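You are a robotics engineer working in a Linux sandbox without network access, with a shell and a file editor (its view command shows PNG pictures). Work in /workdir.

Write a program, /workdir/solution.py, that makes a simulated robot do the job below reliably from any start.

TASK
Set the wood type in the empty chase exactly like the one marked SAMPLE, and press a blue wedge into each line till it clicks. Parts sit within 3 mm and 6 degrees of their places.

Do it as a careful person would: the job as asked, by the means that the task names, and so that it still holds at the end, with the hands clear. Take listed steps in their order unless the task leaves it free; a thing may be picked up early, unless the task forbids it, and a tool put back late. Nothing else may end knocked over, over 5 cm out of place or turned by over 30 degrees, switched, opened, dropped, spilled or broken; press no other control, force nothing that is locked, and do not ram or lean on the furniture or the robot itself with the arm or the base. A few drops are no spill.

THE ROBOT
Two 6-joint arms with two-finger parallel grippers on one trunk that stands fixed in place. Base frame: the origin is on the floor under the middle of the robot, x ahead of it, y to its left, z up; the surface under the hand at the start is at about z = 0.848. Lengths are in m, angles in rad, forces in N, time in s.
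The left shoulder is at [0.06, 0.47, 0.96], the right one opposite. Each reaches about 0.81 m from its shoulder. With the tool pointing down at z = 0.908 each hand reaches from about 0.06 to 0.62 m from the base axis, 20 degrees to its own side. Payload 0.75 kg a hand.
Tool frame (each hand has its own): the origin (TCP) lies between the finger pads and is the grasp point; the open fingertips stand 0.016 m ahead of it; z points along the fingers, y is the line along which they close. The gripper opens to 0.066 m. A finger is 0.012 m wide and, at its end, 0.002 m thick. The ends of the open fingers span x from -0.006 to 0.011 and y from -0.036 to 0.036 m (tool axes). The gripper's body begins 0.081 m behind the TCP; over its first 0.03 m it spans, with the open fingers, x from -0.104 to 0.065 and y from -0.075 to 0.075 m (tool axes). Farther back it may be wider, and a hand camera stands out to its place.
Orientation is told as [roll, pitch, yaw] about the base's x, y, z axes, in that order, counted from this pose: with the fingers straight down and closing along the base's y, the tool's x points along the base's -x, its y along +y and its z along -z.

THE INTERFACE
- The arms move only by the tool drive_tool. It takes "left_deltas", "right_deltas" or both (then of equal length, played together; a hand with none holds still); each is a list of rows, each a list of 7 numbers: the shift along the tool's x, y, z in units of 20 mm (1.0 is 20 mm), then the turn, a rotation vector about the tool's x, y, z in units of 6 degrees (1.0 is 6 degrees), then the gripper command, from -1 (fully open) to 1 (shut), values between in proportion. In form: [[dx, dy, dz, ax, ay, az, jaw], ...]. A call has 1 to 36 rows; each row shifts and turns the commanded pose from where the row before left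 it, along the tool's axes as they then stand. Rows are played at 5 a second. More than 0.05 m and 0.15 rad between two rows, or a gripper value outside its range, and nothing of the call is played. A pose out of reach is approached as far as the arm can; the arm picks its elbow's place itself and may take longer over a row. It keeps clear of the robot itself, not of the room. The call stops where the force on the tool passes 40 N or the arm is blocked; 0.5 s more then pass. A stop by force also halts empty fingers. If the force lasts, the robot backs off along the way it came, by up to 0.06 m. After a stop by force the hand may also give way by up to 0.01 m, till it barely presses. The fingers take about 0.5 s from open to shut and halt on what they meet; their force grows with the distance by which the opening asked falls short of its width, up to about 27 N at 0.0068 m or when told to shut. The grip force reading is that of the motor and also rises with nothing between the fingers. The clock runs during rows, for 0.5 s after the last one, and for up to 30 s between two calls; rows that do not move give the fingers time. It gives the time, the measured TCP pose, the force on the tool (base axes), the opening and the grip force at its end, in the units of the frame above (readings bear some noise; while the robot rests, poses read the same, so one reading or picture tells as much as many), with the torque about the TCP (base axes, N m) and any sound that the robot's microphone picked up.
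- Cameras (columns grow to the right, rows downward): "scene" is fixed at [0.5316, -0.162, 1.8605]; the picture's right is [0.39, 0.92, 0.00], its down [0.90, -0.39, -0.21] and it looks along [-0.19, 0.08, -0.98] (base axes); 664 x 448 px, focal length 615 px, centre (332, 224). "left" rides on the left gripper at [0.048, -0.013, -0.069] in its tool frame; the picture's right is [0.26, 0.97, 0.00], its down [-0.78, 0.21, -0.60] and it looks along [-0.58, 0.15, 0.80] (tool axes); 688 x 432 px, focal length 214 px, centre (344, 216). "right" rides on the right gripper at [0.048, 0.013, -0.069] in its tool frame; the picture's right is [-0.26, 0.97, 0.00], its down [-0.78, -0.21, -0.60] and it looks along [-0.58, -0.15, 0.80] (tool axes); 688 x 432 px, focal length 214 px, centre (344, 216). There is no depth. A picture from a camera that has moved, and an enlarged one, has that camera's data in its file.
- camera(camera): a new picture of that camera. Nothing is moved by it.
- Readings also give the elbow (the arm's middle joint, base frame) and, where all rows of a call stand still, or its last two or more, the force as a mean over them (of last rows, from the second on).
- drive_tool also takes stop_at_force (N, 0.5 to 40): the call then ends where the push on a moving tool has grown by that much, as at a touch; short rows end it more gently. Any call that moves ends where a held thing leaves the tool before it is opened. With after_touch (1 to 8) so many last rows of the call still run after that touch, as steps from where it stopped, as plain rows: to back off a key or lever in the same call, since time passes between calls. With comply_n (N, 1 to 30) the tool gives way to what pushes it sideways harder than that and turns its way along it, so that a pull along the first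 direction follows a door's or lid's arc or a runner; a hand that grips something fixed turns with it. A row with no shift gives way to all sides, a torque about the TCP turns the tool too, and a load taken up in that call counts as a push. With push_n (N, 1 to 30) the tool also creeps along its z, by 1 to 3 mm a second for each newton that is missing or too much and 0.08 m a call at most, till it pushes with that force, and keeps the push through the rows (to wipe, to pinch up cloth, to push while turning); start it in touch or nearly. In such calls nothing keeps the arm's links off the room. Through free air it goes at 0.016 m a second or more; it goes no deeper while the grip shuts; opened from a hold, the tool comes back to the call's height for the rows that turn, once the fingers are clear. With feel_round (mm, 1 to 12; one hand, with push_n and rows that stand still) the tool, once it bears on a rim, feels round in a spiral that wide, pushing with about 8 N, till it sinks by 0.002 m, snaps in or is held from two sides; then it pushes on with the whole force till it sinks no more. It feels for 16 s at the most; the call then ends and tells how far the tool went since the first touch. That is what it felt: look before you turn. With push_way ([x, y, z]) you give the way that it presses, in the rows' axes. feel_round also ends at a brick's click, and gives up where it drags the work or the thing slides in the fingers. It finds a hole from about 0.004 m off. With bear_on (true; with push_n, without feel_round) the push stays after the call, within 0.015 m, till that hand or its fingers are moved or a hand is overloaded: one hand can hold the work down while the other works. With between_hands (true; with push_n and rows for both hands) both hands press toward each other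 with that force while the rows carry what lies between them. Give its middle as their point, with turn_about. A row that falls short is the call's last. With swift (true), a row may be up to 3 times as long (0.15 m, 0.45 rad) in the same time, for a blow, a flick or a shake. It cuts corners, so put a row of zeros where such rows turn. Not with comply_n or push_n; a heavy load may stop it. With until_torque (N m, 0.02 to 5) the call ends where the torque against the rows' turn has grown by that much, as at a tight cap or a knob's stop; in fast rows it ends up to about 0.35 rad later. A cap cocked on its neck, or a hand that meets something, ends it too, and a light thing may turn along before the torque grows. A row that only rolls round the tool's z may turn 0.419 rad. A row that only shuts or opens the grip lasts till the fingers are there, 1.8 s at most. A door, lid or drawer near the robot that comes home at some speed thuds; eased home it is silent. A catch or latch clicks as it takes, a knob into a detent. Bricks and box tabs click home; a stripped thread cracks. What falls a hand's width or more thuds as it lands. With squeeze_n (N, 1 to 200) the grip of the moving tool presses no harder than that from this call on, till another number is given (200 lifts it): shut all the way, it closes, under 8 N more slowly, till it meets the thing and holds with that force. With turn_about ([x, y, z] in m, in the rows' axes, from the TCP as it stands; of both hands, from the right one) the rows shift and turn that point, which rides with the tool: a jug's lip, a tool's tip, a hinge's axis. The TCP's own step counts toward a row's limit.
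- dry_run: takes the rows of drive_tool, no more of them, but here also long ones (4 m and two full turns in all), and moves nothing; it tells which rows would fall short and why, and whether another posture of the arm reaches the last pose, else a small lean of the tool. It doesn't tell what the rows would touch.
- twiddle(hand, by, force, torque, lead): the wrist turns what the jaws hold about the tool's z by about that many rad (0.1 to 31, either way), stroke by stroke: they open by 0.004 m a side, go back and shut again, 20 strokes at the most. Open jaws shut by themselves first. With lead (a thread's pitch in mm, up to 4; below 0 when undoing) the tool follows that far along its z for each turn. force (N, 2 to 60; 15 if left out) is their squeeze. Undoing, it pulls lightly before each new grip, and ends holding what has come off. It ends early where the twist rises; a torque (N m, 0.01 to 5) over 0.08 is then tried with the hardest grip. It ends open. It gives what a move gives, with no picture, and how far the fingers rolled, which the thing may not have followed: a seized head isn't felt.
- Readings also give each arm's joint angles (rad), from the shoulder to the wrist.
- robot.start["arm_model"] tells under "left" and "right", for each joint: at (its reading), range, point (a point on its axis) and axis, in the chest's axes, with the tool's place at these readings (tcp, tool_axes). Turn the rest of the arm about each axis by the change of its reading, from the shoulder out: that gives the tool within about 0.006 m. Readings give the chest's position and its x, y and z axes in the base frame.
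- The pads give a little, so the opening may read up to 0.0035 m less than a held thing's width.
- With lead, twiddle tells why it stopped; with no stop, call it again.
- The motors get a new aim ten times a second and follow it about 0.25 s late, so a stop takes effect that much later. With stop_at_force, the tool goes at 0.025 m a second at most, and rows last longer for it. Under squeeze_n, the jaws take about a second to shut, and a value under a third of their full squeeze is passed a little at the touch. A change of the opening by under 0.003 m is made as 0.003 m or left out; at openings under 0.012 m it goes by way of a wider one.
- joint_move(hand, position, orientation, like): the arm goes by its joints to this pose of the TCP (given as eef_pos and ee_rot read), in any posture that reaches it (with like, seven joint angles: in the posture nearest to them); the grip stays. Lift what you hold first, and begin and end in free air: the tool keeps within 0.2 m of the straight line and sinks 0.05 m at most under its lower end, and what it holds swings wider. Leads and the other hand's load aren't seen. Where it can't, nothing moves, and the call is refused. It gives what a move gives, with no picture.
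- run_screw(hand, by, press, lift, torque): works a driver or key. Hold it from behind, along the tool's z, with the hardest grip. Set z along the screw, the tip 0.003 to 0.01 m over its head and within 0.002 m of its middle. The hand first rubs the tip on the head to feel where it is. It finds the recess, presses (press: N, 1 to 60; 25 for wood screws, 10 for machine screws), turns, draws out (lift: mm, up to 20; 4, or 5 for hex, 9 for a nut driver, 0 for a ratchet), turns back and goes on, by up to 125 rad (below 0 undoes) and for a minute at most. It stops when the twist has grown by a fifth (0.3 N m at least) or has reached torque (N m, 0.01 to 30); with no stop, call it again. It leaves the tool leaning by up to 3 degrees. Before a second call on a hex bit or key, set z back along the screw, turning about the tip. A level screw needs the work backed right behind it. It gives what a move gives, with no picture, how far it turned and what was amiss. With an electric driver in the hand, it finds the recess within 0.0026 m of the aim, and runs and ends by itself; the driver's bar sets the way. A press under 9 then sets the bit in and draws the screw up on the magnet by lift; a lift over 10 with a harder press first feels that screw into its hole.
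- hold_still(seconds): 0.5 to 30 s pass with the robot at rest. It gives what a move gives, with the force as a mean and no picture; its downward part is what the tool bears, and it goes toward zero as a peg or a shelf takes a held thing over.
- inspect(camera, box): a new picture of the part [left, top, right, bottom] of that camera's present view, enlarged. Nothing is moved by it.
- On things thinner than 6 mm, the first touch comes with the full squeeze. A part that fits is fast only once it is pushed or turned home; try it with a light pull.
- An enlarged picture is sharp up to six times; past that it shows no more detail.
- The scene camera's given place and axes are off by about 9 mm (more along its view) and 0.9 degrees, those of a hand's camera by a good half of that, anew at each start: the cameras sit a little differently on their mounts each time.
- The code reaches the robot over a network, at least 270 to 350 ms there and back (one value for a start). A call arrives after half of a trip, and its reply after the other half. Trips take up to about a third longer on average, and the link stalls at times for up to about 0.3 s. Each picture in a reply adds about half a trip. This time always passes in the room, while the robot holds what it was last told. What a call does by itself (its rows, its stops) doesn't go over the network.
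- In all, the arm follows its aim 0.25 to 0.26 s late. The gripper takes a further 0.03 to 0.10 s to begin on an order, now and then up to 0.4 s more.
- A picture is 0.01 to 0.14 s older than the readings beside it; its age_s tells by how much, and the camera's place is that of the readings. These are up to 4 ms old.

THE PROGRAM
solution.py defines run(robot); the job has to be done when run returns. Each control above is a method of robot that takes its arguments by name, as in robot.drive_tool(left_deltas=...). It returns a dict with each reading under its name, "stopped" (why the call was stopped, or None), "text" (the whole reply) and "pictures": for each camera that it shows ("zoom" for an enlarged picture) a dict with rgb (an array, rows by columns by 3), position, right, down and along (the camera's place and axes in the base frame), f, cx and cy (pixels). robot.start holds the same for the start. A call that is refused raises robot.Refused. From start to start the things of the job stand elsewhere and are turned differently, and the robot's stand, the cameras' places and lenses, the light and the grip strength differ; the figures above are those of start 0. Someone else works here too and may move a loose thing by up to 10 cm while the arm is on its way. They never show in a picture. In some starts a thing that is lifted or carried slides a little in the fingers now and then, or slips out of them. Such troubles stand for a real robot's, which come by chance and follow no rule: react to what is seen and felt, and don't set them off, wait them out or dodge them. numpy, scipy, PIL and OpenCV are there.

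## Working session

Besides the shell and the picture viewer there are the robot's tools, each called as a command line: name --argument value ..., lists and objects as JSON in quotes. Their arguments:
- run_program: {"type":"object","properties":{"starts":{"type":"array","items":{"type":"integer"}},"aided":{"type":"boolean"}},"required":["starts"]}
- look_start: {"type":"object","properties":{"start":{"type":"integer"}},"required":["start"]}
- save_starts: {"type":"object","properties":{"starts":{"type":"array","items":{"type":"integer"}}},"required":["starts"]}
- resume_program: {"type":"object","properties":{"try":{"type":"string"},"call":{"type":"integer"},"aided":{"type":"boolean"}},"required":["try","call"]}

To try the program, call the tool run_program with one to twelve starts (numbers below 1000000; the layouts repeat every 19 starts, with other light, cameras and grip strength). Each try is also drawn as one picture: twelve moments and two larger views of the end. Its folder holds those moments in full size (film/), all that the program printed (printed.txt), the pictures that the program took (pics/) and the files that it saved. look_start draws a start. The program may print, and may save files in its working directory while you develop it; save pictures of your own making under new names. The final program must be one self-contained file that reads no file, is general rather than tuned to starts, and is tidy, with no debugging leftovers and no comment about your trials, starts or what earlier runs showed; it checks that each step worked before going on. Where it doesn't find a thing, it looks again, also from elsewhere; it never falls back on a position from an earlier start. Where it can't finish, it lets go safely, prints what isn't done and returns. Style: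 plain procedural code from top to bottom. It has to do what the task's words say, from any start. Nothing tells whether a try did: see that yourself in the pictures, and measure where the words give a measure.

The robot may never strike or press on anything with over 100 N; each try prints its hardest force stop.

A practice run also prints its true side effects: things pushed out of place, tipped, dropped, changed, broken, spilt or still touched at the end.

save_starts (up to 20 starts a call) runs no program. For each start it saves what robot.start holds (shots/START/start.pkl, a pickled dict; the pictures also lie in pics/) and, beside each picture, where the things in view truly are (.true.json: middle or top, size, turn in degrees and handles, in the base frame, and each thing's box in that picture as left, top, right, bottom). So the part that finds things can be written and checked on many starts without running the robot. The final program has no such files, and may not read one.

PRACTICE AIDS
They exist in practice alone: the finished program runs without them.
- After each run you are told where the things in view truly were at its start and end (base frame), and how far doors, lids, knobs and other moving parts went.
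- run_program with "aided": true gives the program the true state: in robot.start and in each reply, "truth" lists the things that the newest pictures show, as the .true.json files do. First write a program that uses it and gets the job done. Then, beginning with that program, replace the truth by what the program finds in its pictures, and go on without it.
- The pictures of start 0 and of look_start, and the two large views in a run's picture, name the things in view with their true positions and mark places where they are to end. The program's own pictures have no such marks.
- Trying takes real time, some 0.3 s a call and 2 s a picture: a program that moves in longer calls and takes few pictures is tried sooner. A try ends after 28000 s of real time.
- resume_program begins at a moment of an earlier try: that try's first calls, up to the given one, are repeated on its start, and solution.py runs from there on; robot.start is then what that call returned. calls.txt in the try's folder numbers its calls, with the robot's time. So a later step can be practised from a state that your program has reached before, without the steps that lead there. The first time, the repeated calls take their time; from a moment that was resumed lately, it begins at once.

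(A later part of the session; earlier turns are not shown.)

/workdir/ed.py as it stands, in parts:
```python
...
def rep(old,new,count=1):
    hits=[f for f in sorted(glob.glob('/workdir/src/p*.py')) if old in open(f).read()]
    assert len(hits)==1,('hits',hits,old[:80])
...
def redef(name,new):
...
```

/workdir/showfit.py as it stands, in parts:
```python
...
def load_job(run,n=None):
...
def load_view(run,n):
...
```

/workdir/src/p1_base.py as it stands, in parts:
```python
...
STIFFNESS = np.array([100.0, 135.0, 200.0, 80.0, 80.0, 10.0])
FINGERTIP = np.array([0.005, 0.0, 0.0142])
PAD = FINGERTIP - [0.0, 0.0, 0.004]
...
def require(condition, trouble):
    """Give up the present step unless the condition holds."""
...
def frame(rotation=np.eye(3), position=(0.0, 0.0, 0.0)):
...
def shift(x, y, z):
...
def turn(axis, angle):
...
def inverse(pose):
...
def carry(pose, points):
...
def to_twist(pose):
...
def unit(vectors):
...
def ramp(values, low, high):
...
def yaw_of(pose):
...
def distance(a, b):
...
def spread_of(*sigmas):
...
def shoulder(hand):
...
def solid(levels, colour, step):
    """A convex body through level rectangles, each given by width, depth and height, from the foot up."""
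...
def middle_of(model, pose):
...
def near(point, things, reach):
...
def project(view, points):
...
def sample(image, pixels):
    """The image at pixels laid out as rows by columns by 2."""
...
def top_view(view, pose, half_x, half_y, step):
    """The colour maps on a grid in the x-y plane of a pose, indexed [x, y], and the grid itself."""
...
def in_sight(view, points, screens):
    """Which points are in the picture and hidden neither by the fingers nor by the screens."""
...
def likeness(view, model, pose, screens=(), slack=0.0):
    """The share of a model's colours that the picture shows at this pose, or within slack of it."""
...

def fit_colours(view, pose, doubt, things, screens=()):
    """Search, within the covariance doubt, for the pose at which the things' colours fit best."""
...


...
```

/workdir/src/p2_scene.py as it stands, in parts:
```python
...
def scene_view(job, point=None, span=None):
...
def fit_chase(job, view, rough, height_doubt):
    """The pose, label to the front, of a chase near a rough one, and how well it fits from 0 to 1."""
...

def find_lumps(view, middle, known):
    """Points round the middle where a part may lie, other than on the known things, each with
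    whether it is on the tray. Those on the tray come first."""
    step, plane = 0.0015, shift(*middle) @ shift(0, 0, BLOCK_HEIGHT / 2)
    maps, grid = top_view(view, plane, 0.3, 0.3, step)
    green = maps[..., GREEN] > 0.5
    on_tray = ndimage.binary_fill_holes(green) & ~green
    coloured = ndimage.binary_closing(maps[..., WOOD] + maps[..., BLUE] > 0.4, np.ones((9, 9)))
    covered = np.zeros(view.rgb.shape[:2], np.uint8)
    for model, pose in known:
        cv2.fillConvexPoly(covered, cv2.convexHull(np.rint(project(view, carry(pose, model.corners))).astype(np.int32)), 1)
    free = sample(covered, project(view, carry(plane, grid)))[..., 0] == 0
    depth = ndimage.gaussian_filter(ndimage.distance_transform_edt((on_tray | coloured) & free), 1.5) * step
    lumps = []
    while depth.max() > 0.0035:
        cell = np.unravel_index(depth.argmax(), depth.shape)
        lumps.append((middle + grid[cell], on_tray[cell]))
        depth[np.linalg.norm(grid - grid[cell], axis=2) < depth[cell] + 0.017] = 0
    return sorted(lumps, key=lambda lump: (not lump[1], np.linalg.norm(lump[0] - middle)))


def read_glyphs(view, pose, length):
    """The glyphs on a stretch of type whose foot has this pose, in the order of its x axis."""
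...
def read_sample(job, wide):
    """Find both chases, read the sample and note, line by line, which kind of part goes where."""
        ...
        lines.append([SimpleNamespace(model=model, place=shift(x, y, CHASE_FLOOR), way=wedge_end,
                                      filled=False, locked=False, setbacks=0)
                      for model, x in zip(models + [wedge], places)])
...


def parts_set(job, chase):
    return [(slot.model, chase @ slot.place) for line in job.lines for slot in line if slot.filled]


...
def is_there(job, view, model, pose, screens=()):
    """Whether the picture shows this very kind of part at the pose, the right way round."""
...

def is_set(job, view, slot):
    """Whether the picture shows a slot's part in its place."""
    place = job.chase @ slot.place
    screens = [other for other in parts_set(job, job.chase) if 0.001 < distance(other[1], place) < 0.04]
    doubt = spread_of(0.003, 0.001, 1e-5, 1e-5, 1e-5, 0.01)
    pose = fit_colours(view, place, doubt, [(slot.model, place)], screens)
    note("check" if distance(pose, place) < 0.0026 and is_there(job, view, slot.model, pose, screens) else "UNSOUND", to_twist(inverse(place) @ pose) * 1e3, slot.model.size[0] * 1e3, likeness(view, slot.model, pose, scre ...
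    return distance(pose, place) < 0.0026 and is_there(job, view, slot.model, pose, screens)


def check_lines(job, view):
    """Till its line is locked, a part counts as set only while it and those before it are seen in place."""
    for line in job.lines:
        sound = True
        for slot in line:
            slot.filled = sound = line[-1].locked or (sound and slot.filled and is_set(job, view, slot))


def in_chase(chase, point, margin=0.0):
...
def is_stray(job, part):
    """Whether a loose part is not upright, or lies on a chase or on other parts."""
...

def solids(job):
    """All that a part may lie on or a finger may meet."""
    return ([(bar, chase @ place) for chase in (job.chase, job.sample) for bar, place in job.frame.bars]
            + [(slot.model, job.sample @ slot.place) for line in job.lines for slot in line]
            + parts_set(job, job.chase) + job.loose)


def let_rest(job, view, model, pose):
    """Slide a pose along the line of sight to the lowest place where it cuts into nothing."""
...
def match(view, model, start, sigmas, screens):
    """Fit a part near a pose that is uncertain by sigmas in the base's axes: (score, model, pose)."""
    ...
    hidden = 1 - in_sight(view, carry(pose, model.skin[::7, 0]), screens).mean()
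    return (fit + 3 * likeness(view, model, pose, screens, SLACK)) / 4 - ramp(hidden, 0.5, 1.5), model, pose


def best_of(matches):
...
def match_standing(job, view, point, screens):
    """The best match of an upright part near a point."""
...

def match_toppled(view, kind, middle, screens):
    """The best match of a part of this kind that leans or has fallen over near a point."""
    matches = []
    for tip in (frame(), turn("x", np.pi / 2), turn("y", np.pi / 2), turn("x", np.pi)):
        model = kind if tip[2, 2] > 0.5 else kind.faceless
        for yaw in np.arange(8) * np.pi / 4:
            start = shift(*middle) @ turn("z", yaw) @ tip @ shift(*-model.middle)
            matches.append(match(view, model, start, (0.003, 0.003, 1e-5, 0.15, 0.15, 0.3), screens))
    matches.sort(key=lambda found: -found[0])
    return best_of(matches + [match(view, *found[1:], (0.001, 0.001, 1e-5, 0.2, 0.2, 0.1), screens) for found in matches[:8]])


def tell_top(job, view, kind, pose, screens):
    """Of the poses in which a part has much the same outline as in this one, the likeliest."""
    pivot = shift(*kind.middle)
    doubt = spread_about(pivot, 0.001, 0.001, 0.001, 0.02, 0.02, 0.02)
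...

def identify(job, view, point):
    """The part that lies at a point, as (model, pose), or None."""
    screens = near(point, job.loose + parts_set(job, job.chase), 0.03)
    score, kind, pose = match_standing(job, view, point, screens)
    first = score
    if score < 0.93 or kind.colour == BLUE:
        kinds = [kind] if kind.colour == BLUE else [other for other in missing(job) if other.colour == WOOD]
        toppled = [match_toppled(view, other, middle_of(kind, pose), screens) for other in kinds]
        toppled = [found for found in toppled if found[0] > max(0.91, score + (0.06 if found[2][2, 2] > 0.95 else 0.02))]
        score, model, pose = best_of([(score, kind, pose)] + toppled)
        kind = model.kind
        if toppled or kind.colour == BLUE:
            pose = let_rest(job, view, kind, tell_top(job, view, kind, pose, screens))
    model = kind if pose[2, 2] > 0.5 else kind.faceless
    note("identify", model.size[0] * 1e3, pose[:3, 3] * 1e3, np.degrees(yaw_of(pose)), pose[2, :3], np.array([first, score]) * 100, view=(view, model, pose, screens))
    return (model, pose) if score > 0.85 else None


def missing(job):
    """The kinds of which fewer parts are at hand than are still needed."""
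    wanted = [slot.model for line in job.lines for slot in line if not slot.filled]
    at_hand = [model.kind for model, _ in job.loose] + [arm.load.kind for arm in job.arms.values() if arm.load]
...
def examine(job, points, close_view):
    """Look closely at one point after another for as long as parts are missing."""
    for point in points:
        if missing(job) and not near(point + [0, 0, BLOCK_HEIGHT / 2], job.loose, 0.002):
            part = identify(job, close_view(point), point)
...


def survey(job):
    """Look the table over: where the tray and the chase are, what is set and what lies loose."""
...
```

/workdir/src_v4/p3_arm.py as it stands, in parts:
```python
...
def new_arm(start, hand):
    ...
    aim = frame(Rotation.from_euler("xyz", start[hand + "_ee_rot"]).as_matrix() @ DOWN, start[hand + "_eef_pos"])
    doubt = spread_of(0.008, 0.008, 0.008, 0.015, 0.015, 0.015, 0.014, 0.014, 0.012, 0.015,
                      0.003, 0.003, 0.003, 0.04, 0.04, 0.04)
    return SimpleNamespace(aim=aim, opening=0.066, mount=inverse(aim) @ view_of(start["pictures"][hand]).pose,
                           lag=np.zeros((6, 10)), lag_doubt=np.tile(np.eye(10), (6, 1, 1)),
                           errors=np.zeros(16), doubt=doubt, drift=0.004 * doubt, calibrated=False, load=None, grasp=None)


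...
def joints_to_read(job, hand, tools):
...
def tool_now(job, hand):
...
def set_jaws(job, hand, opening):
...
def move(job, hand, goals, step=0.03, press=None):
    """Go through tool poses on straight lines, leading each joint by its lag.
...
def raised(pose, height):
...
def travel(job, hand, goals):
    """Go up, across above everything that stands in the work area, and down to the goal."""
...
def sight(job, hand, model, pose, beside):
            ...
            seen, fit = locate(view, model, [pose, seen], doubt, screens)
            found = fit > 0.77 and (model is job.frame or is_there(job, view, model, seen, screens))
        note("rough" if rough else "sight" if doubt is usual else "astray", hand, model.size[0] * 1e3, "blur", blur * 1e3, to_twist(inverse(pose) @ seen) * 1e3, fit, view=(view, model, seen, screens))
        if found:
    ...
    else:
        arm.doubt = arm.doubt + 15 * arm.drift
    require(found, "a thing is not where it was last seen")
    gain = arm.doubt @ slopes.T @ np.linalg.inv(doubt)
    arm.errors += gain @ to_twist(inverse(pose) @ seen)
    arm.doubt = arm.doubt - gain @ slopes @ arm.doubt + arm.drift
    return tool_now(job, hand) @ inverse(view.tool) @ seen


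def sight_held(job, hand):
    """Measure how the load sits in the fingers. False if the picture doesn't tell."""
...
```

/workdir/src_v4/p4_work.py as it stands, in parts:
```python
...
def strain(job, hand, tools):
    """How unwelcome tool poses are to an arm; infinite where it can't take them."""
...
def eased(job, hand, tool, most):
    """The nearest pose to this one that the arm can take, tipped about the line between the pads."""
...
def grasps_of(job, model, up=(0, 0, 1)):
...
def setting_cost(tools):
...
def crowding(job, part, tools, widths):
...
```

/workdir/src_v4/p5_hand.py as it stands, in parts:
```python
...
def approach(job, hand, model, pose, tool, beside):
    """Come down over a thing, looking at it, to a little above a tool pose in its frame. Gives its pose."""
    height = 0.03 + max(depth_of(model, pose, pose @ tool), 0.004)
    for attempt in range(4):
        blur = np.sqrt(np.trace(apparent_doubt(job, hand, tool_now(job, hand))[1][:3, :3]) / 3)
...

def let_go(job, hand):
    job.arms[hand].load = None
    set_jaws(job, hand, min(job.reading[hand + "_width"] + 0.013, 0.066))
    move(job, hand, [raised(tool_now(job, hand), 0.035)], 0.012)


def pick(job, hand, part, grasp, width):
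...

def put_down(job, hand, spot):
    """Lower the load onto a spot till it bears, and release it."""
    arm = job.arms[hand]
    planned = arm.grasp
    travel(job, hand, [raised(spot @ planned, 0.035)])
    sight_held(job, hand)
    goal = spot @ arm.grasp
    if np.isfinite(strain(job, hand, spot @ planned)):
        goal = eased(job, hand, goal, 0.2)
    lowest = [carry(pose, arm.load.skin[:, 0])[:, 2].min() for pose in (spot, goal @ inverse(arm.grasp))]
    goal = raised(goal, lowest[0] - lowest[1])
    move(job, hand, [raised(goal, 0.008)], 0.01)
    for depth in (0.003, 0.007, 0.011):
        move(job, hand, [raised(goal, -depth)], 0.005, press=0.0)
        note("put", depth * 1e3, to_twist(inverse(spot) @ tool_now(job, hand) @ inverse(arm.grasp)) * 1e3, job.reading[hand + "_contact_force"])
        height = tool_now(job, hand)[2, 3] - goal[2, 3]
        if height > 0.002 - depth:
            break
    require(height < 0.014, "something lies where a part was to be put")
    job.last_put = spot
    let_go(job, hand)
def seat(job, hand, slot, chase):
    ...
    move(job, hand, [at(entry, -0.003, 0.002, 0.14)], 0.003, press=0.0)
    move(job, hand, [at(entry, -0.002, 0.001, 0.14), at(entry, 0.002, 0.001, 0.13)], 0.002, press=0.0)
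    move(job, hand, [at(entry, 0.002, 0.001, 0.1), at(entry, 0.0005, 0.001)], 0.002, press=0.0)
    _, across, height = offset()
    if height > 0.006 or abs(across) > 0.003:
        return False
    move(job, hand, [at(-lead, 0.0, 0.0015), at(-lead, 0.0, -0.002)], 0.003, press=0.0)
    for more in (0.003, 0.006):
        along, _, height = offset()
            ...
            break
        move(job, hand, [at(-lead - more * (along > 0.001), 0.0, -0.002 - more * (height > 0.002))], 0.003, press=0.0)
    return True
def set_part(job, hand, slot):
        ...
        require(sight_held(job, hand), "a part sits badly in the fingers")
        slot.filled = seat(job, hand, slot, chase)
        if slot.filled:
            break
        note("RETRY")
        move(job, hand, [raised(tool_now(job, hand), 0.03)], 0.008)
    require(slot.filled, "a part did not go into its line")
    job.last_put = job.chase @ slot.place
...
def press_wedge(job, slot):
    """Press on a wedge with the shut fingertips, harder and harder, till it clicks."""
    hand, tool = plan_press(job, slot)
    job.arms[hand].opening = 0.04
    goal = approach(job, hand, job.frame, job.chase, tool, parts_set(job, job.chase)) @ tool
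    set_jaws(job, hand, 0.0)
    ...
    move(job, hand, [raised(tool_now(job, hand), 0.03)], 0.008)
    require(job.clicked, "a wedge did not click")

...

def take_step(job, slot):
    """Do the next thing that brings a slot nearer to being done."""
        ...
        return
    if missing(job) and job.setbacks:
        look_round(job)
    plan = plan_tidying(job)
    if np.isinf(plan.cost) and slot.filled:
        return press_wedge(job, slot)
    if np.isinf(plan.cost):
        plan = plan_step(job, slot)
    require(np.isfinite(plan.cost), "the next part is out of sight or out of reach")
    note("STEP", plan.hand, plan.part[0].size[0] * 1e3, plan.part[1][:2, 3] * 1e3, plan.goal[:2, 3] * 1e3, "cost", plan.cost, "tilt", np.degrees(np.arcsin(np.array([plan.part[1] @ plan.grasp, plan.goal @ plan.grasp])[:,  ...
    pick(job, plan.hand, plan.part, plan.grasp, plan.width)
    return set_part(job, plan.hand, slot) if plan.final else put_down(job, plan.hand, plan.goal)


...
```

```bash
cd /workdir && cat > e3.py <<'E'
from ed import *
rep('''def fit_colours(view''','''def unevenness(view, model, pose, screens):
    """How unevenly the picture is shaded within the faces of a plain part, from 0 to 1."""
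    points, normals = model.skin.transpose(1, 0, 2)
    facing = np.sum(unit(carry(inverse(pose), view.pose[:3, 3]) - points) * normals, axis=1)
    weight = facing * (facing > 0.15) * in_sight(view, carry(pose, points), screens) + 1e-9
    tones = sample(view.tones, project(view, carry(pose, points))[None])[0]
    face = np.unique(normals @ [1, 2, 4], return_inverse=True)[1]
    means = np.array([np.bincount(face, weight * tone) / np.bincount(face, weight) for tone in tones.T]).T
    return np.tanh(np.average(np.linalg.norm(tones - means[face], axis=1), weights=weight))


def fit_colours(view''')
redef('find_lumps','''
def find_lumps(view, middle, known):
    """Points round the middle where a part may lie, other than on the known things, each with
    whether it is on the tray. The biggest come first."""
    step, plane = 0.0015, shift(*middle) @ shift(0, 0, BLOCK_HEIGHT / 2)
    maps, grid = top_view(view, plane, 0.3, 0.3, step)
    covered = np.zeros(view.rgb.shape[:2], np.uint8)
    for model, pose in known:
        corners = np.rint(project(view, carry(pose, model.corners))).astype(np.int32)
        cv2.fillConvexPoly(covered, cv2.convexHull(corners), 1)
    free = ndimage.binary_erosion(sample(covered, project(view, carry(plane, grid)))[..., 0] == 0, np.ones((3, 3)))
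    green = maps[..., GREEN] > 0.5
    on_tray = ndimage.binary_fill_holes(green) & ~green
    coloured = ndimage.binary_closing(free & (maps[..., WOOD] + maps[..., BLUE] > 0.4), np.ones((9, 9)))
    depth = ndimage.gaussian_filter(ndimage.distance_transform_edt((on_tray | coloured) & free), 1.5) * step
    lumps = []
    while depth.max() > 0.0035:
        cell = np.unravel_index(depth.argmax(), depth.shape)
        lumps.append((middle + grid[cell], on_tray[cell]))
        depth[np.linalg.norm(grid - grid[cell], axis=2) < depth[cell] + 0.017] = 0
    return lumps
''')
redef('is_set','''
def is_set(job, view, slot):
    """Whether the picture shows a slot's part in its place."""
    place = job.chase @ slot.place
    screens = [other for other in parts_set(job) if 0.001 < distance(other[1], place) < 0.04]
    pose = max((place @ shift(x, y, 0) for x in np.linspace(-0.0025, 0.0025, 9) for y in (-0.0008, 0, 0.0008)),
               key=lambda pose: likeness(view, slot.model, pose, screens))
    note("check" if is_there(job, view, slot.model, pose, screens) else "UNSOUND", to_twist(inverse(place) @ pose) * 1e3, slot.model.size[0] * 1e3, likeness(view, slot.model, pose, screens, SLACK))
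    return is_there(job, view, slot.model, pose, screens)
''')
rep('parts_set(job, job.chase)','parts_set(job)',0) if False else None
import glob
for f in glob.glob('src/p*.py'):
    s=open(f).read().replace('parts_set(job, job.chase)','parts_set(job)');open(f,'w').write(s)
redef('parts_set','''
def parts_set(job):
    return [(slot.model, job.chase @ slot.place) for line in job.lines for slot in line if slot.filled]


def parts_known(job):
    return [(slot.model, job.sample @ slot.place) for line in job.lines for slot in line] + parts_set(job) + job.loose
''')
redef('check_lines','''
def check_lines(job, view):
    """Till its line is locked, a part that was left in its slot counts as set only while it is seen there."""
    for line in job.lines:
        for slot in line:
            slot.filled = line[-1].locked or (slot.seated and is_set(job, view, slot))
''')
rep('filled=False, locked=False','seated=False, filled=False, locked=False')
redef('solids','''
def solids(job):
    """All that a part may lie on or a finger may meet."""
    return parts_known(job) + [(bar, chase @ place) for chase in (job.chase, job.sample) for bar, place in job.frame.bars]
''')
rep('''    return (fit + 3 * likeness(view, model, pose, screens, SLACK)) / 4 - ramp(hidden, 0.5, 1.5), model, pose
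''','''    score = (fit + 3 * likeness(view, model, pose, screens, SLACK)) / 4 - ramp(hidden, 0.5, 1.5)
    if not model.glyph:
        score += 0.03 - 0.1 * unevenness(view, model, pose, screens)
    return score, model, pose
''')
redef('match_toppled','''
def match_toppled(view, kind, middle, screens):
    """The best match of a part of this kind that has fallen over or, if that fits clearly better, leans."""
    flat, leaning = [], []
    for tip in (frame(), turn("x", np.pi / 2), turn("y", np.pi / 2), turn("x", np.pi)):
        model = kind if tip[2, 2] > 0.5 else kind.faceless
        for yaw in np.arange(8) * np.pi / 4:
            start = shift(*middle) @ turn("z", yaw) @ tip @ shift(*-model.middle)
            leaning.append(match(view, model, start, (0.003, 0.003, 1e-5, 0.15, 0.15, 0.3), screens))
            if tip[2, 2] < 0.5:
                flat.append(match(view, model, start, (0.003, 0.003, 1e-5, 1e-5, 1e-5, 0.3), screens))
    leaning.sort(key=lambda found: -found[0])
    leaning += [match(view, *found[1:], (0.001, 0.001, 1e-5, 0.2, 0.2, 0.1), screens) for found in leaning[:8]]
    return best_of(flat + [(score - 0.035, model, pose) for score, model, pose in leaning])
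''')
redef('identify','''
def identify(job, view, point):
    """The part not yet known that lies at a point, as (model, pose), or None."""
    screens = near(point, parts_known(job), 0.04)
    score, model, pose = match_standing(job, view, point, screens)
    first = score
    if score < 0.93 or not model.glyph:
        toppled = [match_toppled(view, kind, middle_of(model, pose), screens)
                   for kind in missing(job) if kind.colour == model.colour]
        better = [found for found in toppled if found[0] > max(0.89, score + (0.02 if model.glyph else 0.005))]
        if better:
            score, model, pose = best_of(better)
            pose = let_rest(job, view, model, tell_top(job, view, model.kind, pose, screens) if model.glyph else pose)
    part = model.kind if pose[2, 2] > 0.5 else model.kind.faceless, pose
    behind = carry(pose, model.skin[::7, 0])
    behind += 0.1 * unit(behind - view.pose[:3, 3])
    fresh = in_sight(view, behind, [other for other in screens if other[0].colour == model.colour]).mean() > 0.3
    wanted = not is_stray(job, part) or any(kind is model.kind for kind in missing(job))
    note("identify", model.size[0] * 1e3, pose[:3, 3] * 1e3, np.degrees(yaw_of(pose)), pose[2, :3], np.array([first, score]) * 100, fresh, wanted, view=(view, *part, screens))
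    return part if score > 0.85 and fresh and wanted else None
''')
rep('''not near(point + [0, 0, BLOCK_HEIGHT / 2], job.loose, 0.002)''','''not near(point + [0, 0, BLOCK_HEIGHT / 2], parts_known(job), 0.002)''')

# handling
redef('let_go','''
def let_go(job, hand):
    here, job.arms[hand].load = tool_now(job, hand), None
    set_jaws(job, hand, min(job.reading[hand + "_width"] + 0.016, 0.066))
    move(job, hand, [raised(here, 0.002), raised(here, 0.035)], 0.012)
''')
redef('put_down','''
def put_down(job, hand, spot):
    """Lower the load onto a spot, step by step till the hand no longer follows, and release it."""
    arm = job.arms[hand]
    travel(job, hand, [raised(eased(job, hand, spot @ arm.grasp, 0.4), 0.035)])
    sight_held(job, hand)
    goal = eased(job, hand, spot @ arm.grasp, 0.4)
    lowest = [carry(pose, arm.load.skin[:, 0])[:, 2].min() for pose in (spot, goal @ inverse(arm.grasp))]
    goal = raised(goal, lowest[0] - lowest[1])
    move(job, hand, [raised(goal, 0.012)], 0.01)
    for depth in np.arange(-0.002, 0.02, 0.004):
        before = tool_now(job, hand)
        move(job, hand, [raised(goal, -depth)], 0.005, press=0.0)
        note("put", depth * 1e3, to_twist(inverse(spot) @ tool_now(job, hand) @ inverse(arm.grasp)) * 1e3, job.reading[hand + "_contact_force"])
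        if before[2, 3] - tool_now(job, hand)[2, 3] < 0.0018:
            break
    require(distance(tool_now(job, hand), goal) < 0.014, "something lies where a part was to be put")
    job.last_put = spot
    let_go(job, hand)
''')
rep('''    move(job, hand, [at(entry, -0.002, 0.001, 0.14), at(entry, 0.002, 0.001, 0.13)], 0.002, press=0.0)
    move(job, hand, [at(entry, 0.002, 0.001, 0.1), at(entry, 0.0005, 0.001)], 0.002, press=0.0)
    _, across, height = offset()
    if height > 0.006 or abs(across) > 0.003:
        return False
    move(job, hand, [at(-lead, 0.0, 0.0015), at(-lead, 0.0, -0.002)], 0.003, press=0.0)
''','''    for more in (0.0, 0.0025, 0.005):
        push = 0.003 + more
        move(job, hand, [at(entry, more - 0.002, 0.001, 0.14), at(entry, push, 0.001, 0.13)], 0.002, press=0.0)
        move(job, hand, [at(entry, push, 0.001, 0.1), at(entry, push - 0.0015, 0.001 - more)], 0.002, press=0.0)
        _, across, height = offset()
        if height < 0.006 or across > 0.004:
            break
        note("AGAIN")
    if height > 0.006 or abs(across) > 0.004:
        return False
    move(job, hand, [at(-lead, across, 0.0015), at(-lead, across, -0.002)], 0.003, press=0.0)
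''')
rep('''at(-lead - more * (along > 0.001), 0.0, ''','''at(-lead - more * (along > 0.001), across, ''')
rep('''        slot.filled = seat(job, hand, slot, chase)
        if slot.filled:
''','''        slot.filled = slot.seated = seat(job, hand, slot, chase)
        if slot.seated:
''')
rep('''    require(slot.filled, "a part did''','''    require(slot.seated, "a part did''')
rep('''    require(job.clicked, "a wedge''','''    slot.seated = job.clicked or job.setbacks % 4 < 3
    require(job.clicked, "a wedge''')
rep('''harder and harder, till it clicks."""''','''harder and harder, till it clicks.

    One that keeps failing to click is given up as badly seated, so that it gets set anew.
    """''')
redef('take_step','''
def take_step(job, line, slot):
    """Do the next thing that brings a slot of a line nearer to being done."""
    if put_loads_back(job):
        return
    if job.setbacks > 1 and not slot.filled and not any(model.kind is slot.model for model, _ in job.loose):
        look_round(job)
    tidying = plan_tidying(job)
    plan = NO_PLAN if job.setbacks % 3 == 2 else tidying
    if plan is NO_PLAN and slot.filled:
        return press_wedge(job, slot)
    if plan is NO_PLAN:
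        plan = plan_step(job, slot)
    return None
''') if False else None
E
python3 e3.py; cat > t17.py <<'E'
exec(open('an.py').read())
A=[]
for run in sorted(glob.glob('/workdir/runs/020*')):
    name=run.split('/')[-1];N=open(run+'/notes.txt').read().split('\n')
    ns=[int(l.split()[0][1:]) for l in N if ' chase [' in l]
    wn={int(l.split()[0][1:]) for l in N if ('check' in l and ' 16.00 ' in l) or 'UNSOUND' in l}
    for n in sorted(set(ns[::6])|wn):
        job=load_job(name,n);v=load_view(run,n);w=solid(WEDGE,BLUE,0.0015);job.kinds[0]=w
        for l in job.lines: l[-1].model=w
        job.chase=fit_chase(job,v,job.chase,1e-5)[0]
        for l in job.lines:
            for s in l:
                if s.filled:
                    G=[];note=lambda *a,**k:G.append(a);ok=is_set(job,v,s);g=[a for a in G if a[0]!='doubt'][0]
                    extra=match(v,w,job.chase@s.place,(0.0007,0.0007,1e-5,1e-5,1e-5,0.01),[o for o in parts_set(job) if 0.001<distance(o[1],job.chase@s.place)<0.04])[0] if s.model is w else 0
                    A.append((round(g[3],3),name,n,round(g[2]),ok,g[1][:2].round(1).tolist(),round(extra,2)))
print(len(A))
for a in sorted(A)[:14]: print(*a)
print([a for a in A if not a[4]])
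for a in sorted((a for a in A if a[3]==16),key=lambda a:a[-1])[:8]: print(*a)
E
export OMP_NUM_THREADS=1; time python3 t17.py
```

```text
1548
0.516 020_start25 659 19 False [0.6, -0.8] 0
0.546 020_start25 682 27 False [-2.5, 0.8] 0
0.881 020_start25 639 16 True [-1.2, -0.8] 0.84
0.906 020_start18 635 26 True [-0.6, 0.8] 0
0.908 020_start18 892 16 True [-2.5, 0.8] 0.82
0.91 020_start28 1108 31 True [0.6, 0.0] 0
0.91 020_start28 1461 31 True [0.6, 0.0] 0
0.91 020_start28 1579 31 True [0.6, 0.0] 0
0.911 020_start28 692 31 True [0.6, -0.0] 0
0.911 020_start28 917 31 True [0.6, 0.0] 0
0.911 020_start28 1332 31 True [0.6, 0.0] 0
0.912 020_start18 451 19 True [0.0, 0.8] 0
0.912 020_start18 879 19 True [0.0, 0.8] 0
0.913 020_start18 761 19 True [0.0, 0.8] 0
[(np.float64(0.516), '020_start25', 659, 19, np.False_, [0.6, -0.8], 0), (np.float64(0.546), '020_start25', 682, 27, np.False_, [-2.5, 0.8], 0)]
0.919 020_start18 879 16 True [-1.2, 0.8] 0.82
0.908 020_start18 892 16 True [-2.5, 0.8] 0.82
0.881 020_start25 639 16 True [-1.2, -0.8] 0.84
1.0 020_start29 808 16 True [-2.5, -0.8] 0.92
1.0 020_start25 1246 16 True [-1.2, 0.0] 0.96
1.0 020_start25 1401 16 True [-0.6, 0.0] 0.96
1.0 020_start25 1504 16 True [-0.6, 0.0] 0.97
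1.0 020_start18 1178 16 True [0.6, 0.8] 0.98
real	1m29.783s
user	1m28.693s
sys	0m0.329s
```

```bash
cd /workdir && cat > e4.py <<'E'
from ed import *
redef('is_there','''
def is_there(job, view, model, pose, screens=(), least=0.86):
    """Whether the picture shows this very kind of part at the pose, the right way round."""
    own = likeness(view, model, pose, screens, SLACK)
    if pose[2, 2] < 0.95:
        return own > least - 0.06
    rival = max(likeness(view, kind, pose @ turn("z", yaw), screens, SLACK) for kind in job.kinds for yaw in (0, np.pi)
                if kind is not model or (yaw and not model.symmetric))
    if own < max(0.9, rival - 0.005):
        note("doubt", model.size[0] * 1e3, own, rival)
    return own > max(least, rival - 0.02)


def leniency(setbacks):
    """How much poorer a match will do after so many setbacks."""
    return 0.02 * np.clip(setbacks - 1, 0, 4)
''')
rep('''    note("check" if is_there(job, view, slot.model, pose, screens) else "UNSOUND", to_twist(inverse(place) @ pose) * 1e3, slot.model.size[0] * 1e3, likeness(view, slot.model, pose, screens, SLACK))
    return is_there(job, view, slot.model, pose, screens)
''','''    least = 0.86 - leniency(slot.setbacks) if slot.model.glyph else 0.94 - leniency(slot.setbacks - 3)
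    note("check" if is_there(job, view, slot.model, pose, screens, least) else "UNSOUND", to_twist(inverse(place) @ pose) * 1e3, slot.model.size[0] * 1e3, likeness(view, slot.model, pose, screens, SLACK))
    return is_there(job, view, slot.model, pose, screens, least)
''')
rep('''            found = fit > 0.77 and (model is job.frame or is_there(job, view, model, seen, screens))
''','''            least = 0.86 - leniency(job.setbacks)
            found = fit > least - 0.09 and (model is job.frame or is_there(job, view, model, seen, screens, least))
''')
rep('''    else:
        arm.doubt = arm.doubt + 15 * arm.drift
''','''    arm.misses = 0 if found else arm.misses + (not is_stray(job, (model, pose)))
''')
rep('''    doubt = spread_of(0.008, 0.008, 0.008, 0.015, 0.015, 0.015, 0.014, 0.014, 0.012, 0.015,
                      0.003, 0.003, 0.003, 0.04, 0.04, 0.04)
''','')
rep('''doubt=doubt, drift=0.004 * doubt, calibrated''','''doubt=spread_of(*ARM_ERRORS), misses=0, calibrated''')
rep('+ arm.drift','+ 0.004 * spread_of(*ARM_ERRORS)')
rep('''FINGERTIP = np''','''ARM_ERRORS = (0.008, 0.008, 0.008, 0.015, 0.015, 0.015, 0.014, 0.014, 0.012, 0.015,
              0.003, 0.003, 0.003, 0.04, 0.04, 0.04)
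FINGERTIP = np''')
rep('''    height = 0.03 + max(depth_of(model, pose, pose @ tool), 0.004)
''','''    arm, height = job.arms[hand], 0.03 + max(depth_of(model, pose, pose @ tool), 0.004)
    if arm.misses > 2:
        arm.errors, arm.doubt, arm.misses = np.zeros(len(ARM_ERRORS)), spread_of(*ARM_ERRORS), 0
''')
rep('''    wanted = not is_stray(job, part) or any(kind is model.kind for kind in missing(job))
''','''    wanted = not is_stray(job, part) or is_missing(job, model.kind)
''')
rep('return part if score > 0.85 and','return part if score > 0.85 - leniency(job.setbacks) / 2 and')
redef('missing','''
def is_missing(job, kind):
    """Whether fewer parts of a kind are at hand than are still needed."""
    at_hand = [model for model, _ in job.loose] + [arm.load for arm in job.arms.values() if arm.load]
    needed = sum(slot.model is kind and not slot.filled for line in job.lines for slot in line)
    return needed > sum(model.kind is kind for model in at_hand)


def missing(job):
    return [kind for kind in job.kinds if is_missing(job, kind)]
''')
rep('''    if missing(job) and job.setbacks:
        look_round(job)
    plan = plan_tidying(job)
    if np.isinf(plan.cost) and slot.filled:
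        return press_wedge(job, slot)
    if np.isinf(plan.cost):
        plan = plan_step(job, slot)
    require(np.isfinite(plan.cost), "the next part is out of sight or out of reach")
''','''    if job.setbacks > 1 and not slot.filled and all(model.kind is not slot.model for model, _ in job.loose):
        look_round(job)
    plan = plan_tidying(job)
    if np.isinf(plan.cost) or job.setbacks % 3 == 2:
        if slot.filled:
            press_wedge(job, slot)
            return
        plan = min(plan_step(job, slot), plan, key=lambda plan: np.isinf(plan.cost))
    require(np.isfinite(plan.cost), "the next part is out of sight or out of reach")
    if plan.final and slot.seated:
        require(not is_missing(job, slot.model), "a part is no longer seen in its line")
        slot.seated = False
        return
''')
rep('''    return set_part(job, plan.hand, slot) if plan.final else put_down(job, plan.hand, plan.goal)
''','''    if plan.final:
        set_part(job, plan.hand, slot)
    else:
        put_down(job, plan.hand, plan_put_back(job, plan.hand) if is_stray(job, plan.part) else plan.goal)
''')
redef('check_lines','''
def check_lines(job, view):
    """Till its line is locked, a part that was seated counts as set only while it is seen in its slot.

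    Parts that follow an emptied slot have to come out again.
    """
    for line in job.lines:
        for k, slot in enumerate(line):
            slot.seated = all(other.seated for other in line[:k + 1])
            slot.filled = line[-1].locked or (slot.seated and is_set(job, view, slot))
''')
rep('''find_lumps(look_out(job, hand), middle, job.loose + parts_set(job))
            points = [point for point, _ in lumps if not in_chase(job.sample, point)]
            examine(job, points[:8],''','''find_lumps(look_out(job, hand), middle, parts_known(job))
            points = [point for point, _ in lumps if not in_chase(job.sample, point)]
            points.sort(key=lambda point: np.linalg.norm(point - middle))
            examine(job, points[:8],''')
E
python3 e4.py; grep -n "drift" src/*.py; export OMP_NUM_THREADS=1; (python3 t7.py 020_start18 020_start19 020_start21 020_start22 020_start23 020_start24 > o1.txt 2>&1 &) ; python3 t7.py 020_start25 020_start27 020_start28 020_start29 020_start35 020_start36; sleep 20; cat o1.txt
```

```text
020_start25 w 0.7 [(19, 'missing', 0), (19, 'missing', 0)] 19 strays 0 [] 34s 2.5s [(98, 27), (99, 16), (99, 16), (99, 19), (99, 19)] steps 26 worst 2.1 7s
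020_start27 w 0.5 [(19, 'missing', 0), (19, 'missing', 0)] 19 strays 0 [] 34s 2.5s [(97, 16), (97, 19), (97, 19), (97, 23), (97, 24)] steps 26 worst 1.5 5s
020_start28 w 0.3 [(19, 'missing', 0), (19, 'missing', 0)] 19 strays 0 [] 35s 2.5s [(97, 26), (97, 27), (97, 29), (97, 29), (98, 19)] steps 36 worst 4.2 7s
020_start29 w 0.7 [(19, 'missing', 0), (19, 'missing', 0)] 19 strays 0 [] 37s 2.6s [(97, 13), (98, 16), (98, 16), (98, 19), (98, 24)] steps 30 worst 1.7 8s
020_start35 w 0.8 [(19, 'missing', 0), (19, 'missing', 0)] 19 strays 0 [] 31s 1.8s [(97, 27), (97, 29), (98, 13), (98, 16), (98, 23)] 020_start18 w 0.5 [(19, 'missing', 0), (19, 'missing', 0)] 20 strays 1 [] 34s 5.5s [(96, 16), (96, 16), (97, 25), (99, 13), (99, 19)] no plan steps 26 worst inf 5s
020_start19 w 0.4 [(19, 'missing', 0), (19, 'missing', 0)] 19 strays 0 [] 34s 2.4s [(96, 19), (97, 19), (98, 16), (98, 24), (98, 24)] steps 30 worst 4.3 8s
020_start21 w 0.6 [(19, 'missing', 0), (19, 'missing', 0)] 19 strays 0 [] 34s 2.6s [(97, 13), (97, 16), (97, 19), (97, 25), (98, 19)] steps 39 worst 4.2 5s
020_start22 w 0.5 [(19, 'missing', 0), (19, 'missing', 0)] 19 strays 0 [] 36s 2.6s [(97, 14), (98, 16), (98, 16), (98, 19), (98, 19)] Traceback (most recent call last):
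  File "/workdir/t7.py", line 16, in <module>
    assert n<70
           ^^^^
AssertionErrorTraceback (most recent call last):
  File "/workdir/t7.py", line 16, in <module>
    assert n<70
           ^^^^
AssertionError
```

```bash
cd /workdir && cat > t18.py <<'E'
exec(open('t4.py').read().split("if __name__=='__main__':\n  for")[0])
os.makedirs('jobs',exist_ok=True)
for run in sys.argv[1:]:
    job=fake_job(run);G=[];note=lambda *a,**k:G.append(a)
    job.arms={h:SimpleNamespace(errors=np.zeros(16),load=None) for h in SIDE};job.last_put=np.eye(4);job.setbacks=0;job.before=None;job.dice=np.random.default_rng(0)
    read_sample(job,scene_view(job));survey(job)
    print(run,len(job.loose),'strays',sum(is_stray(job,p) for p in job.loose),[_fmt(a[4:6]) for a in G if a[0]=='identify' and a[1]==16],flush=True)
    del job.robot,job.before,job.reading;pickle.dump(job,open('jobs/'+run+'.pkl','wb'))
E
cat > t19.py <<'E'
exec(open('an.py').read())
def simulate(job,verbose=False,noise=0,seed=0):
    n=worst=0;R=np.random.default_rng(seed)
    for slot in [s for l in job.lines for s in l[:-1]]+[l[-1] for l in job.lines]:
        k=0
        while not slot.filled:
            p=plan_step(job,slot);n+=1;k+=1;worst=max(worst,p.cost)
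            if not np.isfinite(p.cost): return 'noplan',n
            if verbose and k>3: print(round(slot.model.size[0]*1e3),p.hand,round(p.part[0].size[0]*1e3),p.part[1][:2,3]*1e3,round(np.degrees(yaw_of(p.part[1]))),p.goal[:2,3]*1e3,round(np.degrees(yaw_of(p.goal))),'%.2f'%p.cost)
            job.loose=others_than(job,p.part)
            if p.final: slot.filled=True
            else: job.loose.append((p.part[0],p.goal@shift(*R.normal(0,noise,2),0)@turn('z',R.normal(0,10*noise))))
            if k>10: return 'loop',n
    return n,round(worst,1)
if __name__=='__main__':
    for run in sys.argv[1:]: print(run,simulate(pickle.load(open('jobs/'+run+'.pkl','rb')),True))
E
export OMP_NUM_THREADS=1; python3 t18.py 020_start18 020_start22 020_start35; python3 t19.py 020_start22 020_start35
```

```text
020_start18 19 strays 1 ['([-0.0 -0.0 1.0] [99.7 99.7])', '([-0.0 -0.0 1.0] [99.6 99.6])', '([0.1 -0.1 1.0] [96.4 97.2])']
020_start22 19 strays 0 ['([0.0 0.0 1.0] [98.3 98.3])', '([0.0 -0.0 1.0] [98.4 98.4])', '([-0.0 -0.0 1.0] [99.3 99.3])']
020_start35 19 strays 0 ['([-0.0 -0.0 1.0] [100.6 100.6])', '([0.0 -0.0 1.0] [99.7 99.7])', '([-0.0 0.0 1.0] [97.9 97.9])']
28 left 16 [480.14  63.08] -98 [529.99 101.42] -8 100.00
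28 left 16 [529.99 101.42] -8 [481.32  39.2 ] -68 100.00
28 left 16 [481.32  39.2 ] -68 [528.69  91.76] -68 100.00
28 left 16 [528.69  91.76] -68 [481.32  39.2 ] -68 100.00
28 left 16 [481.32  39.2 ] -68 [528.69  91.76] -68 100.00
28 left 16 [528.69  91.76] -68 [481.32  39.2 ] -68 100.00
28 left 16 [481.32  39.2 ] -68 [528.69  91.76] -68 100.00
28 left 16 [528.69  91.76] -68 [481.32  39.2 ] -68 100.00
020_start22 ('loop', 32)
28 left 26 [411.62  11.71] -87 [466.1   34.39] -87 100.00
28 left 26 [466.1   34.39] -87 [410.44  12.07] -87 100.00
28 left 26 [410.44  12.07] -87 [466.1   34.39] -87 100.00
28 left 26 [466.1   34.39] -87 [410.44  12.07] -87 100.00
28 left 26 [410.44  12.07] -87 [466.1   34.39] -87 100.00
28 left 26 [466.1   34.39] -87 [410.44  12.07] -87 100.00
28 left 26 [410.44  12.07] -87 [466.1   34.39] -87 100.00
28 left 26 [466.1   34.39] -87 [410.44  12.07] -87 100.00
020_start35 ('loop', 33)
```

```bash
cd /workdir && cat > t20.py <<'E'
exec(open('t19.py').read().split("if __name__=='__main__':\n    for run")[0])
for run in sys.argv[1:]:
    job=pickle.load(open('jobs/'+run+'.pkl','rb'));simulate(job)
    slot=[s for l in job.lines for s in l[:-1] if not s.filled][0];goal=job.chase@slot.place;spots=tray_spots(job)
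    print(run,'goal',goal[:3,3],np.degrees(yaw_of(goal)),'onward',onward_cost(job,slot.model,spots,goal).min())
    tools,w,c=grasps_of(job,slot.model)
    for h in SIDE: print(h,(c+setting_cost(tools)+strain(job,h,goal@tools)).min())
    for part in job.loose:
        if part[0] is slot.model:
            print(part[1][:3,3],np.degrees(yaw_of(part[1])),[(c+strain(job,h,part[1]@tools)).min() for h in SIDE],crowding(job,part,tools,w).min())
    for h in SIDE:
        q=joints_to_read(job,h,goal@tools);print(h);print(q[[4,8,12,16,38,42,46,50]])
E
export OMP_NUM_THREADS=1; python3 t20.py 020_start22 020_start35; grep "STEP.* 28\.[0-9]* \[" runs/020_start22/notes.txt runs/020_start35/notes.txt | cut -c1-150
```

```text
020_start22 goal [ 0.38 -0.22  0.85] -84.76591129672185 onward 0.0003185072931165754
left inf
right 2.6430991442675248e-05
[ 0.58 -0.    0.85] -97.49036720335887 [np.float64(inf), np.float64(inf)] 0.0
left
[[-1.17  1.14  0.43  0.14  1.98 -2.8 ]
 [-1.14  1.11  0.43  0.03  1.68 -2.8 ]
 [-1.11  1.11  0.43 -0.1   1.36 -2.76]
 [-1.07  1.15  0.43 -0.27  1.01 -2.65]
 [-1.09  1.12  0.43 -0.17  1.19  0.42]
 [-1.13  1.11  0.43 -0.03  1.52  0.35]
 [-1.16  1.13  0.43  0.08  1.83  0.33]
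 [-1.18  1.17  0.43  0.2   2.12  0.35]]
right
[[ 0.46  0.24  1.98  0.56  0.84 -1.56]
 [ 0.63  0.29  1.83  0.09  0.98 -1.08]
 [ 0.77  0.42  1.65 -0.21  1.25 -0.81]
 [ 0.87  0.6   1.45 -0.42  1.55 -0.68]
 [ 0.81  0.48  1.58 -0.33  1.39  2.4 ]
 [ 0.68  0.33  1.76 -0.08  1.1   2.2 ]
 [ 0.52  0.25  1.93  0.31  0.88  1.81]
 [ 0.35  0.26  2.05  0.83  0.85  1.26]]
020_start35 goal [ 0.42 -0.19  0.85] -87.3415338121442 onward 2.6430991442675248e-05
left inf
right 2.6430991442675248e-05
[0.58 0.02 0.84] -86.80940506364603 [np.float64(inf), np.float64(inf)] 0.0
left
[[-1.12  1.14  0.43  0.18  1.96 -2.7 ]
 [-1.08  1.11  0.43  0.04  1.68 -2.69]
 [-1.03  1.11  0.43 -0.12  1.37 -2.64]
 [-0.99  1.15  0.43 -0.35  1.05 -2.51]
 [-1.02  1.12  0.43 -0.22  1.21  0.55]
 [-1.06  1.11  0.43 -0.04  1.52  0.46]
 [-1.1   1.13  0.43  0.11  1.82  0.44]
 [-1.13  1.18  0.43  0.25  2.09  0.45]]
right
[[ 0.49  0.36  1.78  0.52  0.87 -1.45]
 [ 0.63  0.44  1.6   0.08  1.06 -1.02]
 [ 0.76  0.58  1.38 -0.2   1.36 -0.8 ]
 [ 0.85  0.78  1.12 -0.41  1.69 -0.72]
 [ 0.79  0.65  1.29 -0.32  1.51  2.38]
 [ 0.68  0.48  1.52 -0.08  1.19  2.23]
 [ 0.54  0.38  1.72  0.29  0.93  1.91]
 [ 0.4   0.37  1.88  0.81  0.84  1.39]]
runs/020_start22/notes.txt:#581 STEP left 28.43 [584.4 -4.9] [427.4 16.5] cost 3.68 tilt [35.0 35.0] False [-0.0 0.0 1.0] [0.0 0.0 1.0]
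runs/020_start22/notes.txt:#603 STEP right 28.43 [426.8 18.0] [382.2 -222.8] cost 0.06 tilt [20.0 20.0] True [0.0 0.0 1.0] [-0.0 -0.0 1.0]
runs/020_start35/notes.txt:#508 STEP left 28.21 [579.3 20.6] [407.4 69.2] cost 9.79 tilt [-40.0 -40.0] False [0.0 -0.0 1.0] [0.0 0.0 1.0]
runs/020_start35/notes.txt:#533 STEP right 28.21 [410.6 69.5] [423.9 -190.9] cost 0.24 tilt [20.0 20.0] True [-0.0 0.0 1.0] [0.0 -0.0 1.0]
```

```bash
cd /workdir && ls shots | tr '\n' ' '; python3 -c "
import json;d=json.load(open('shots/3/pics/000_scene.true.json'));print(str(d)[:600])"; cat > t21.py <<'E'
exec(open('an.py').read())
job=pickle.load(open('jobs/020_start22.pkl','rb'));m=job.kinds[2];tools,w,c=grasps_of(job,m)
for s in sorted(map(int,os.listdir('shots'))):
    d=json.load(open('shots/%d/pics/000_scene.true.json'%s));d=d['things'] if isinstance(d,dict) else d;M=[]
    for t in d:
        if 'block' in t['name']:
            p=np.array(t['middle'])-[0,0,.01];job.table=p[2]-.004;best=-99
            for h in SIDE:
                u=unit((p-shoulder(h))*[1,1,0])
                for k in range(-40,61,2):
                    if np.isfinite(strain(job,h,shift(*(p+u*k/1e3))@turn('z',np.radians(t['turn']))@tools)).any(): best=max(best,k)
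            M.append(best)
    print(s,s%19,sorted(M)[:3],end=' | ')
E
python3 t21.py
```

```text
0 1 10 11 12 13 14 15 16 17 18 2 3 4 5 6 7 8 9 {'time_s': 0.0, 'things': [{'name': 'empty type chase', 'centre': [0.421, -0.158, 0.855], 'size': [0.18, 0.163, 0.016], 'yaw': -84.0, 'tilt': 0, 'foot_top_z': [0.847, 0.863], 'box': [161, 195, 236, 262]}, {'name': 'letter c block', 'centre': [0.585, 0.127, 0.862], 'size': [0.027, 0.03, 0.023], 'yaw': -97.0, 'tilt': 0, 'foot_top_z': [0.851, 0.874], 'box': [300, 295, 314, 310]}, {'name': 'letter r block', 'centre': [0.474, 0.14, 0.862], 'size': [0.029, 0.03, 0.023], 'yaw': -97.0, 'tilt': 0, 'foot_top_z': [0.851, 0.874], 'box': [309, 250, 323, 265]}, {'name': 'letter a block', 'centre': [0.598, 0Traceback (most recent call last):
  File "/workdir/t21.py", line 7, in <module>
    p=np.array(t['middle'])-[0,0,.01];job.table=p[2]-.004;best=-99
               ~^^^^^^^^^^
KeyError: 'middle'
```

```bash
cd /workdir && sed -i "s/t\['middle'\])-\[0,0,.01\]/t['centre'])-[0,0,.0115]/; s/t\['turn'\]/t['yaw']/" t21.py; python3 t21.py
```

```text
0 0 [60, 60, 60] | 1 1 [60, 60, 60] | 2 2 [60, 60, 60] | 3 3 [16, 56, 60] | 4 4 [60, 60, 60] | 5 5 [60, 60, 60] | 6 6 [60, 60, 60] | 7 7 [38, 60, 60] | 8 8 [40, 60, 60] | 9 9 [60, 60, 60] | 10 10 [60, 60, 60] | 11 11 [34, 60, 60] | 12 12 [60, 60, 60] | 13 13 [60, 60, 60] | 14 14 [46, 60, 60] | 15 15 [60, 60, 60] | 16 16 [10, 52, 60] | 17 17 [60, 60, 60] | 18 18 [46, 60, 60] | 
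```

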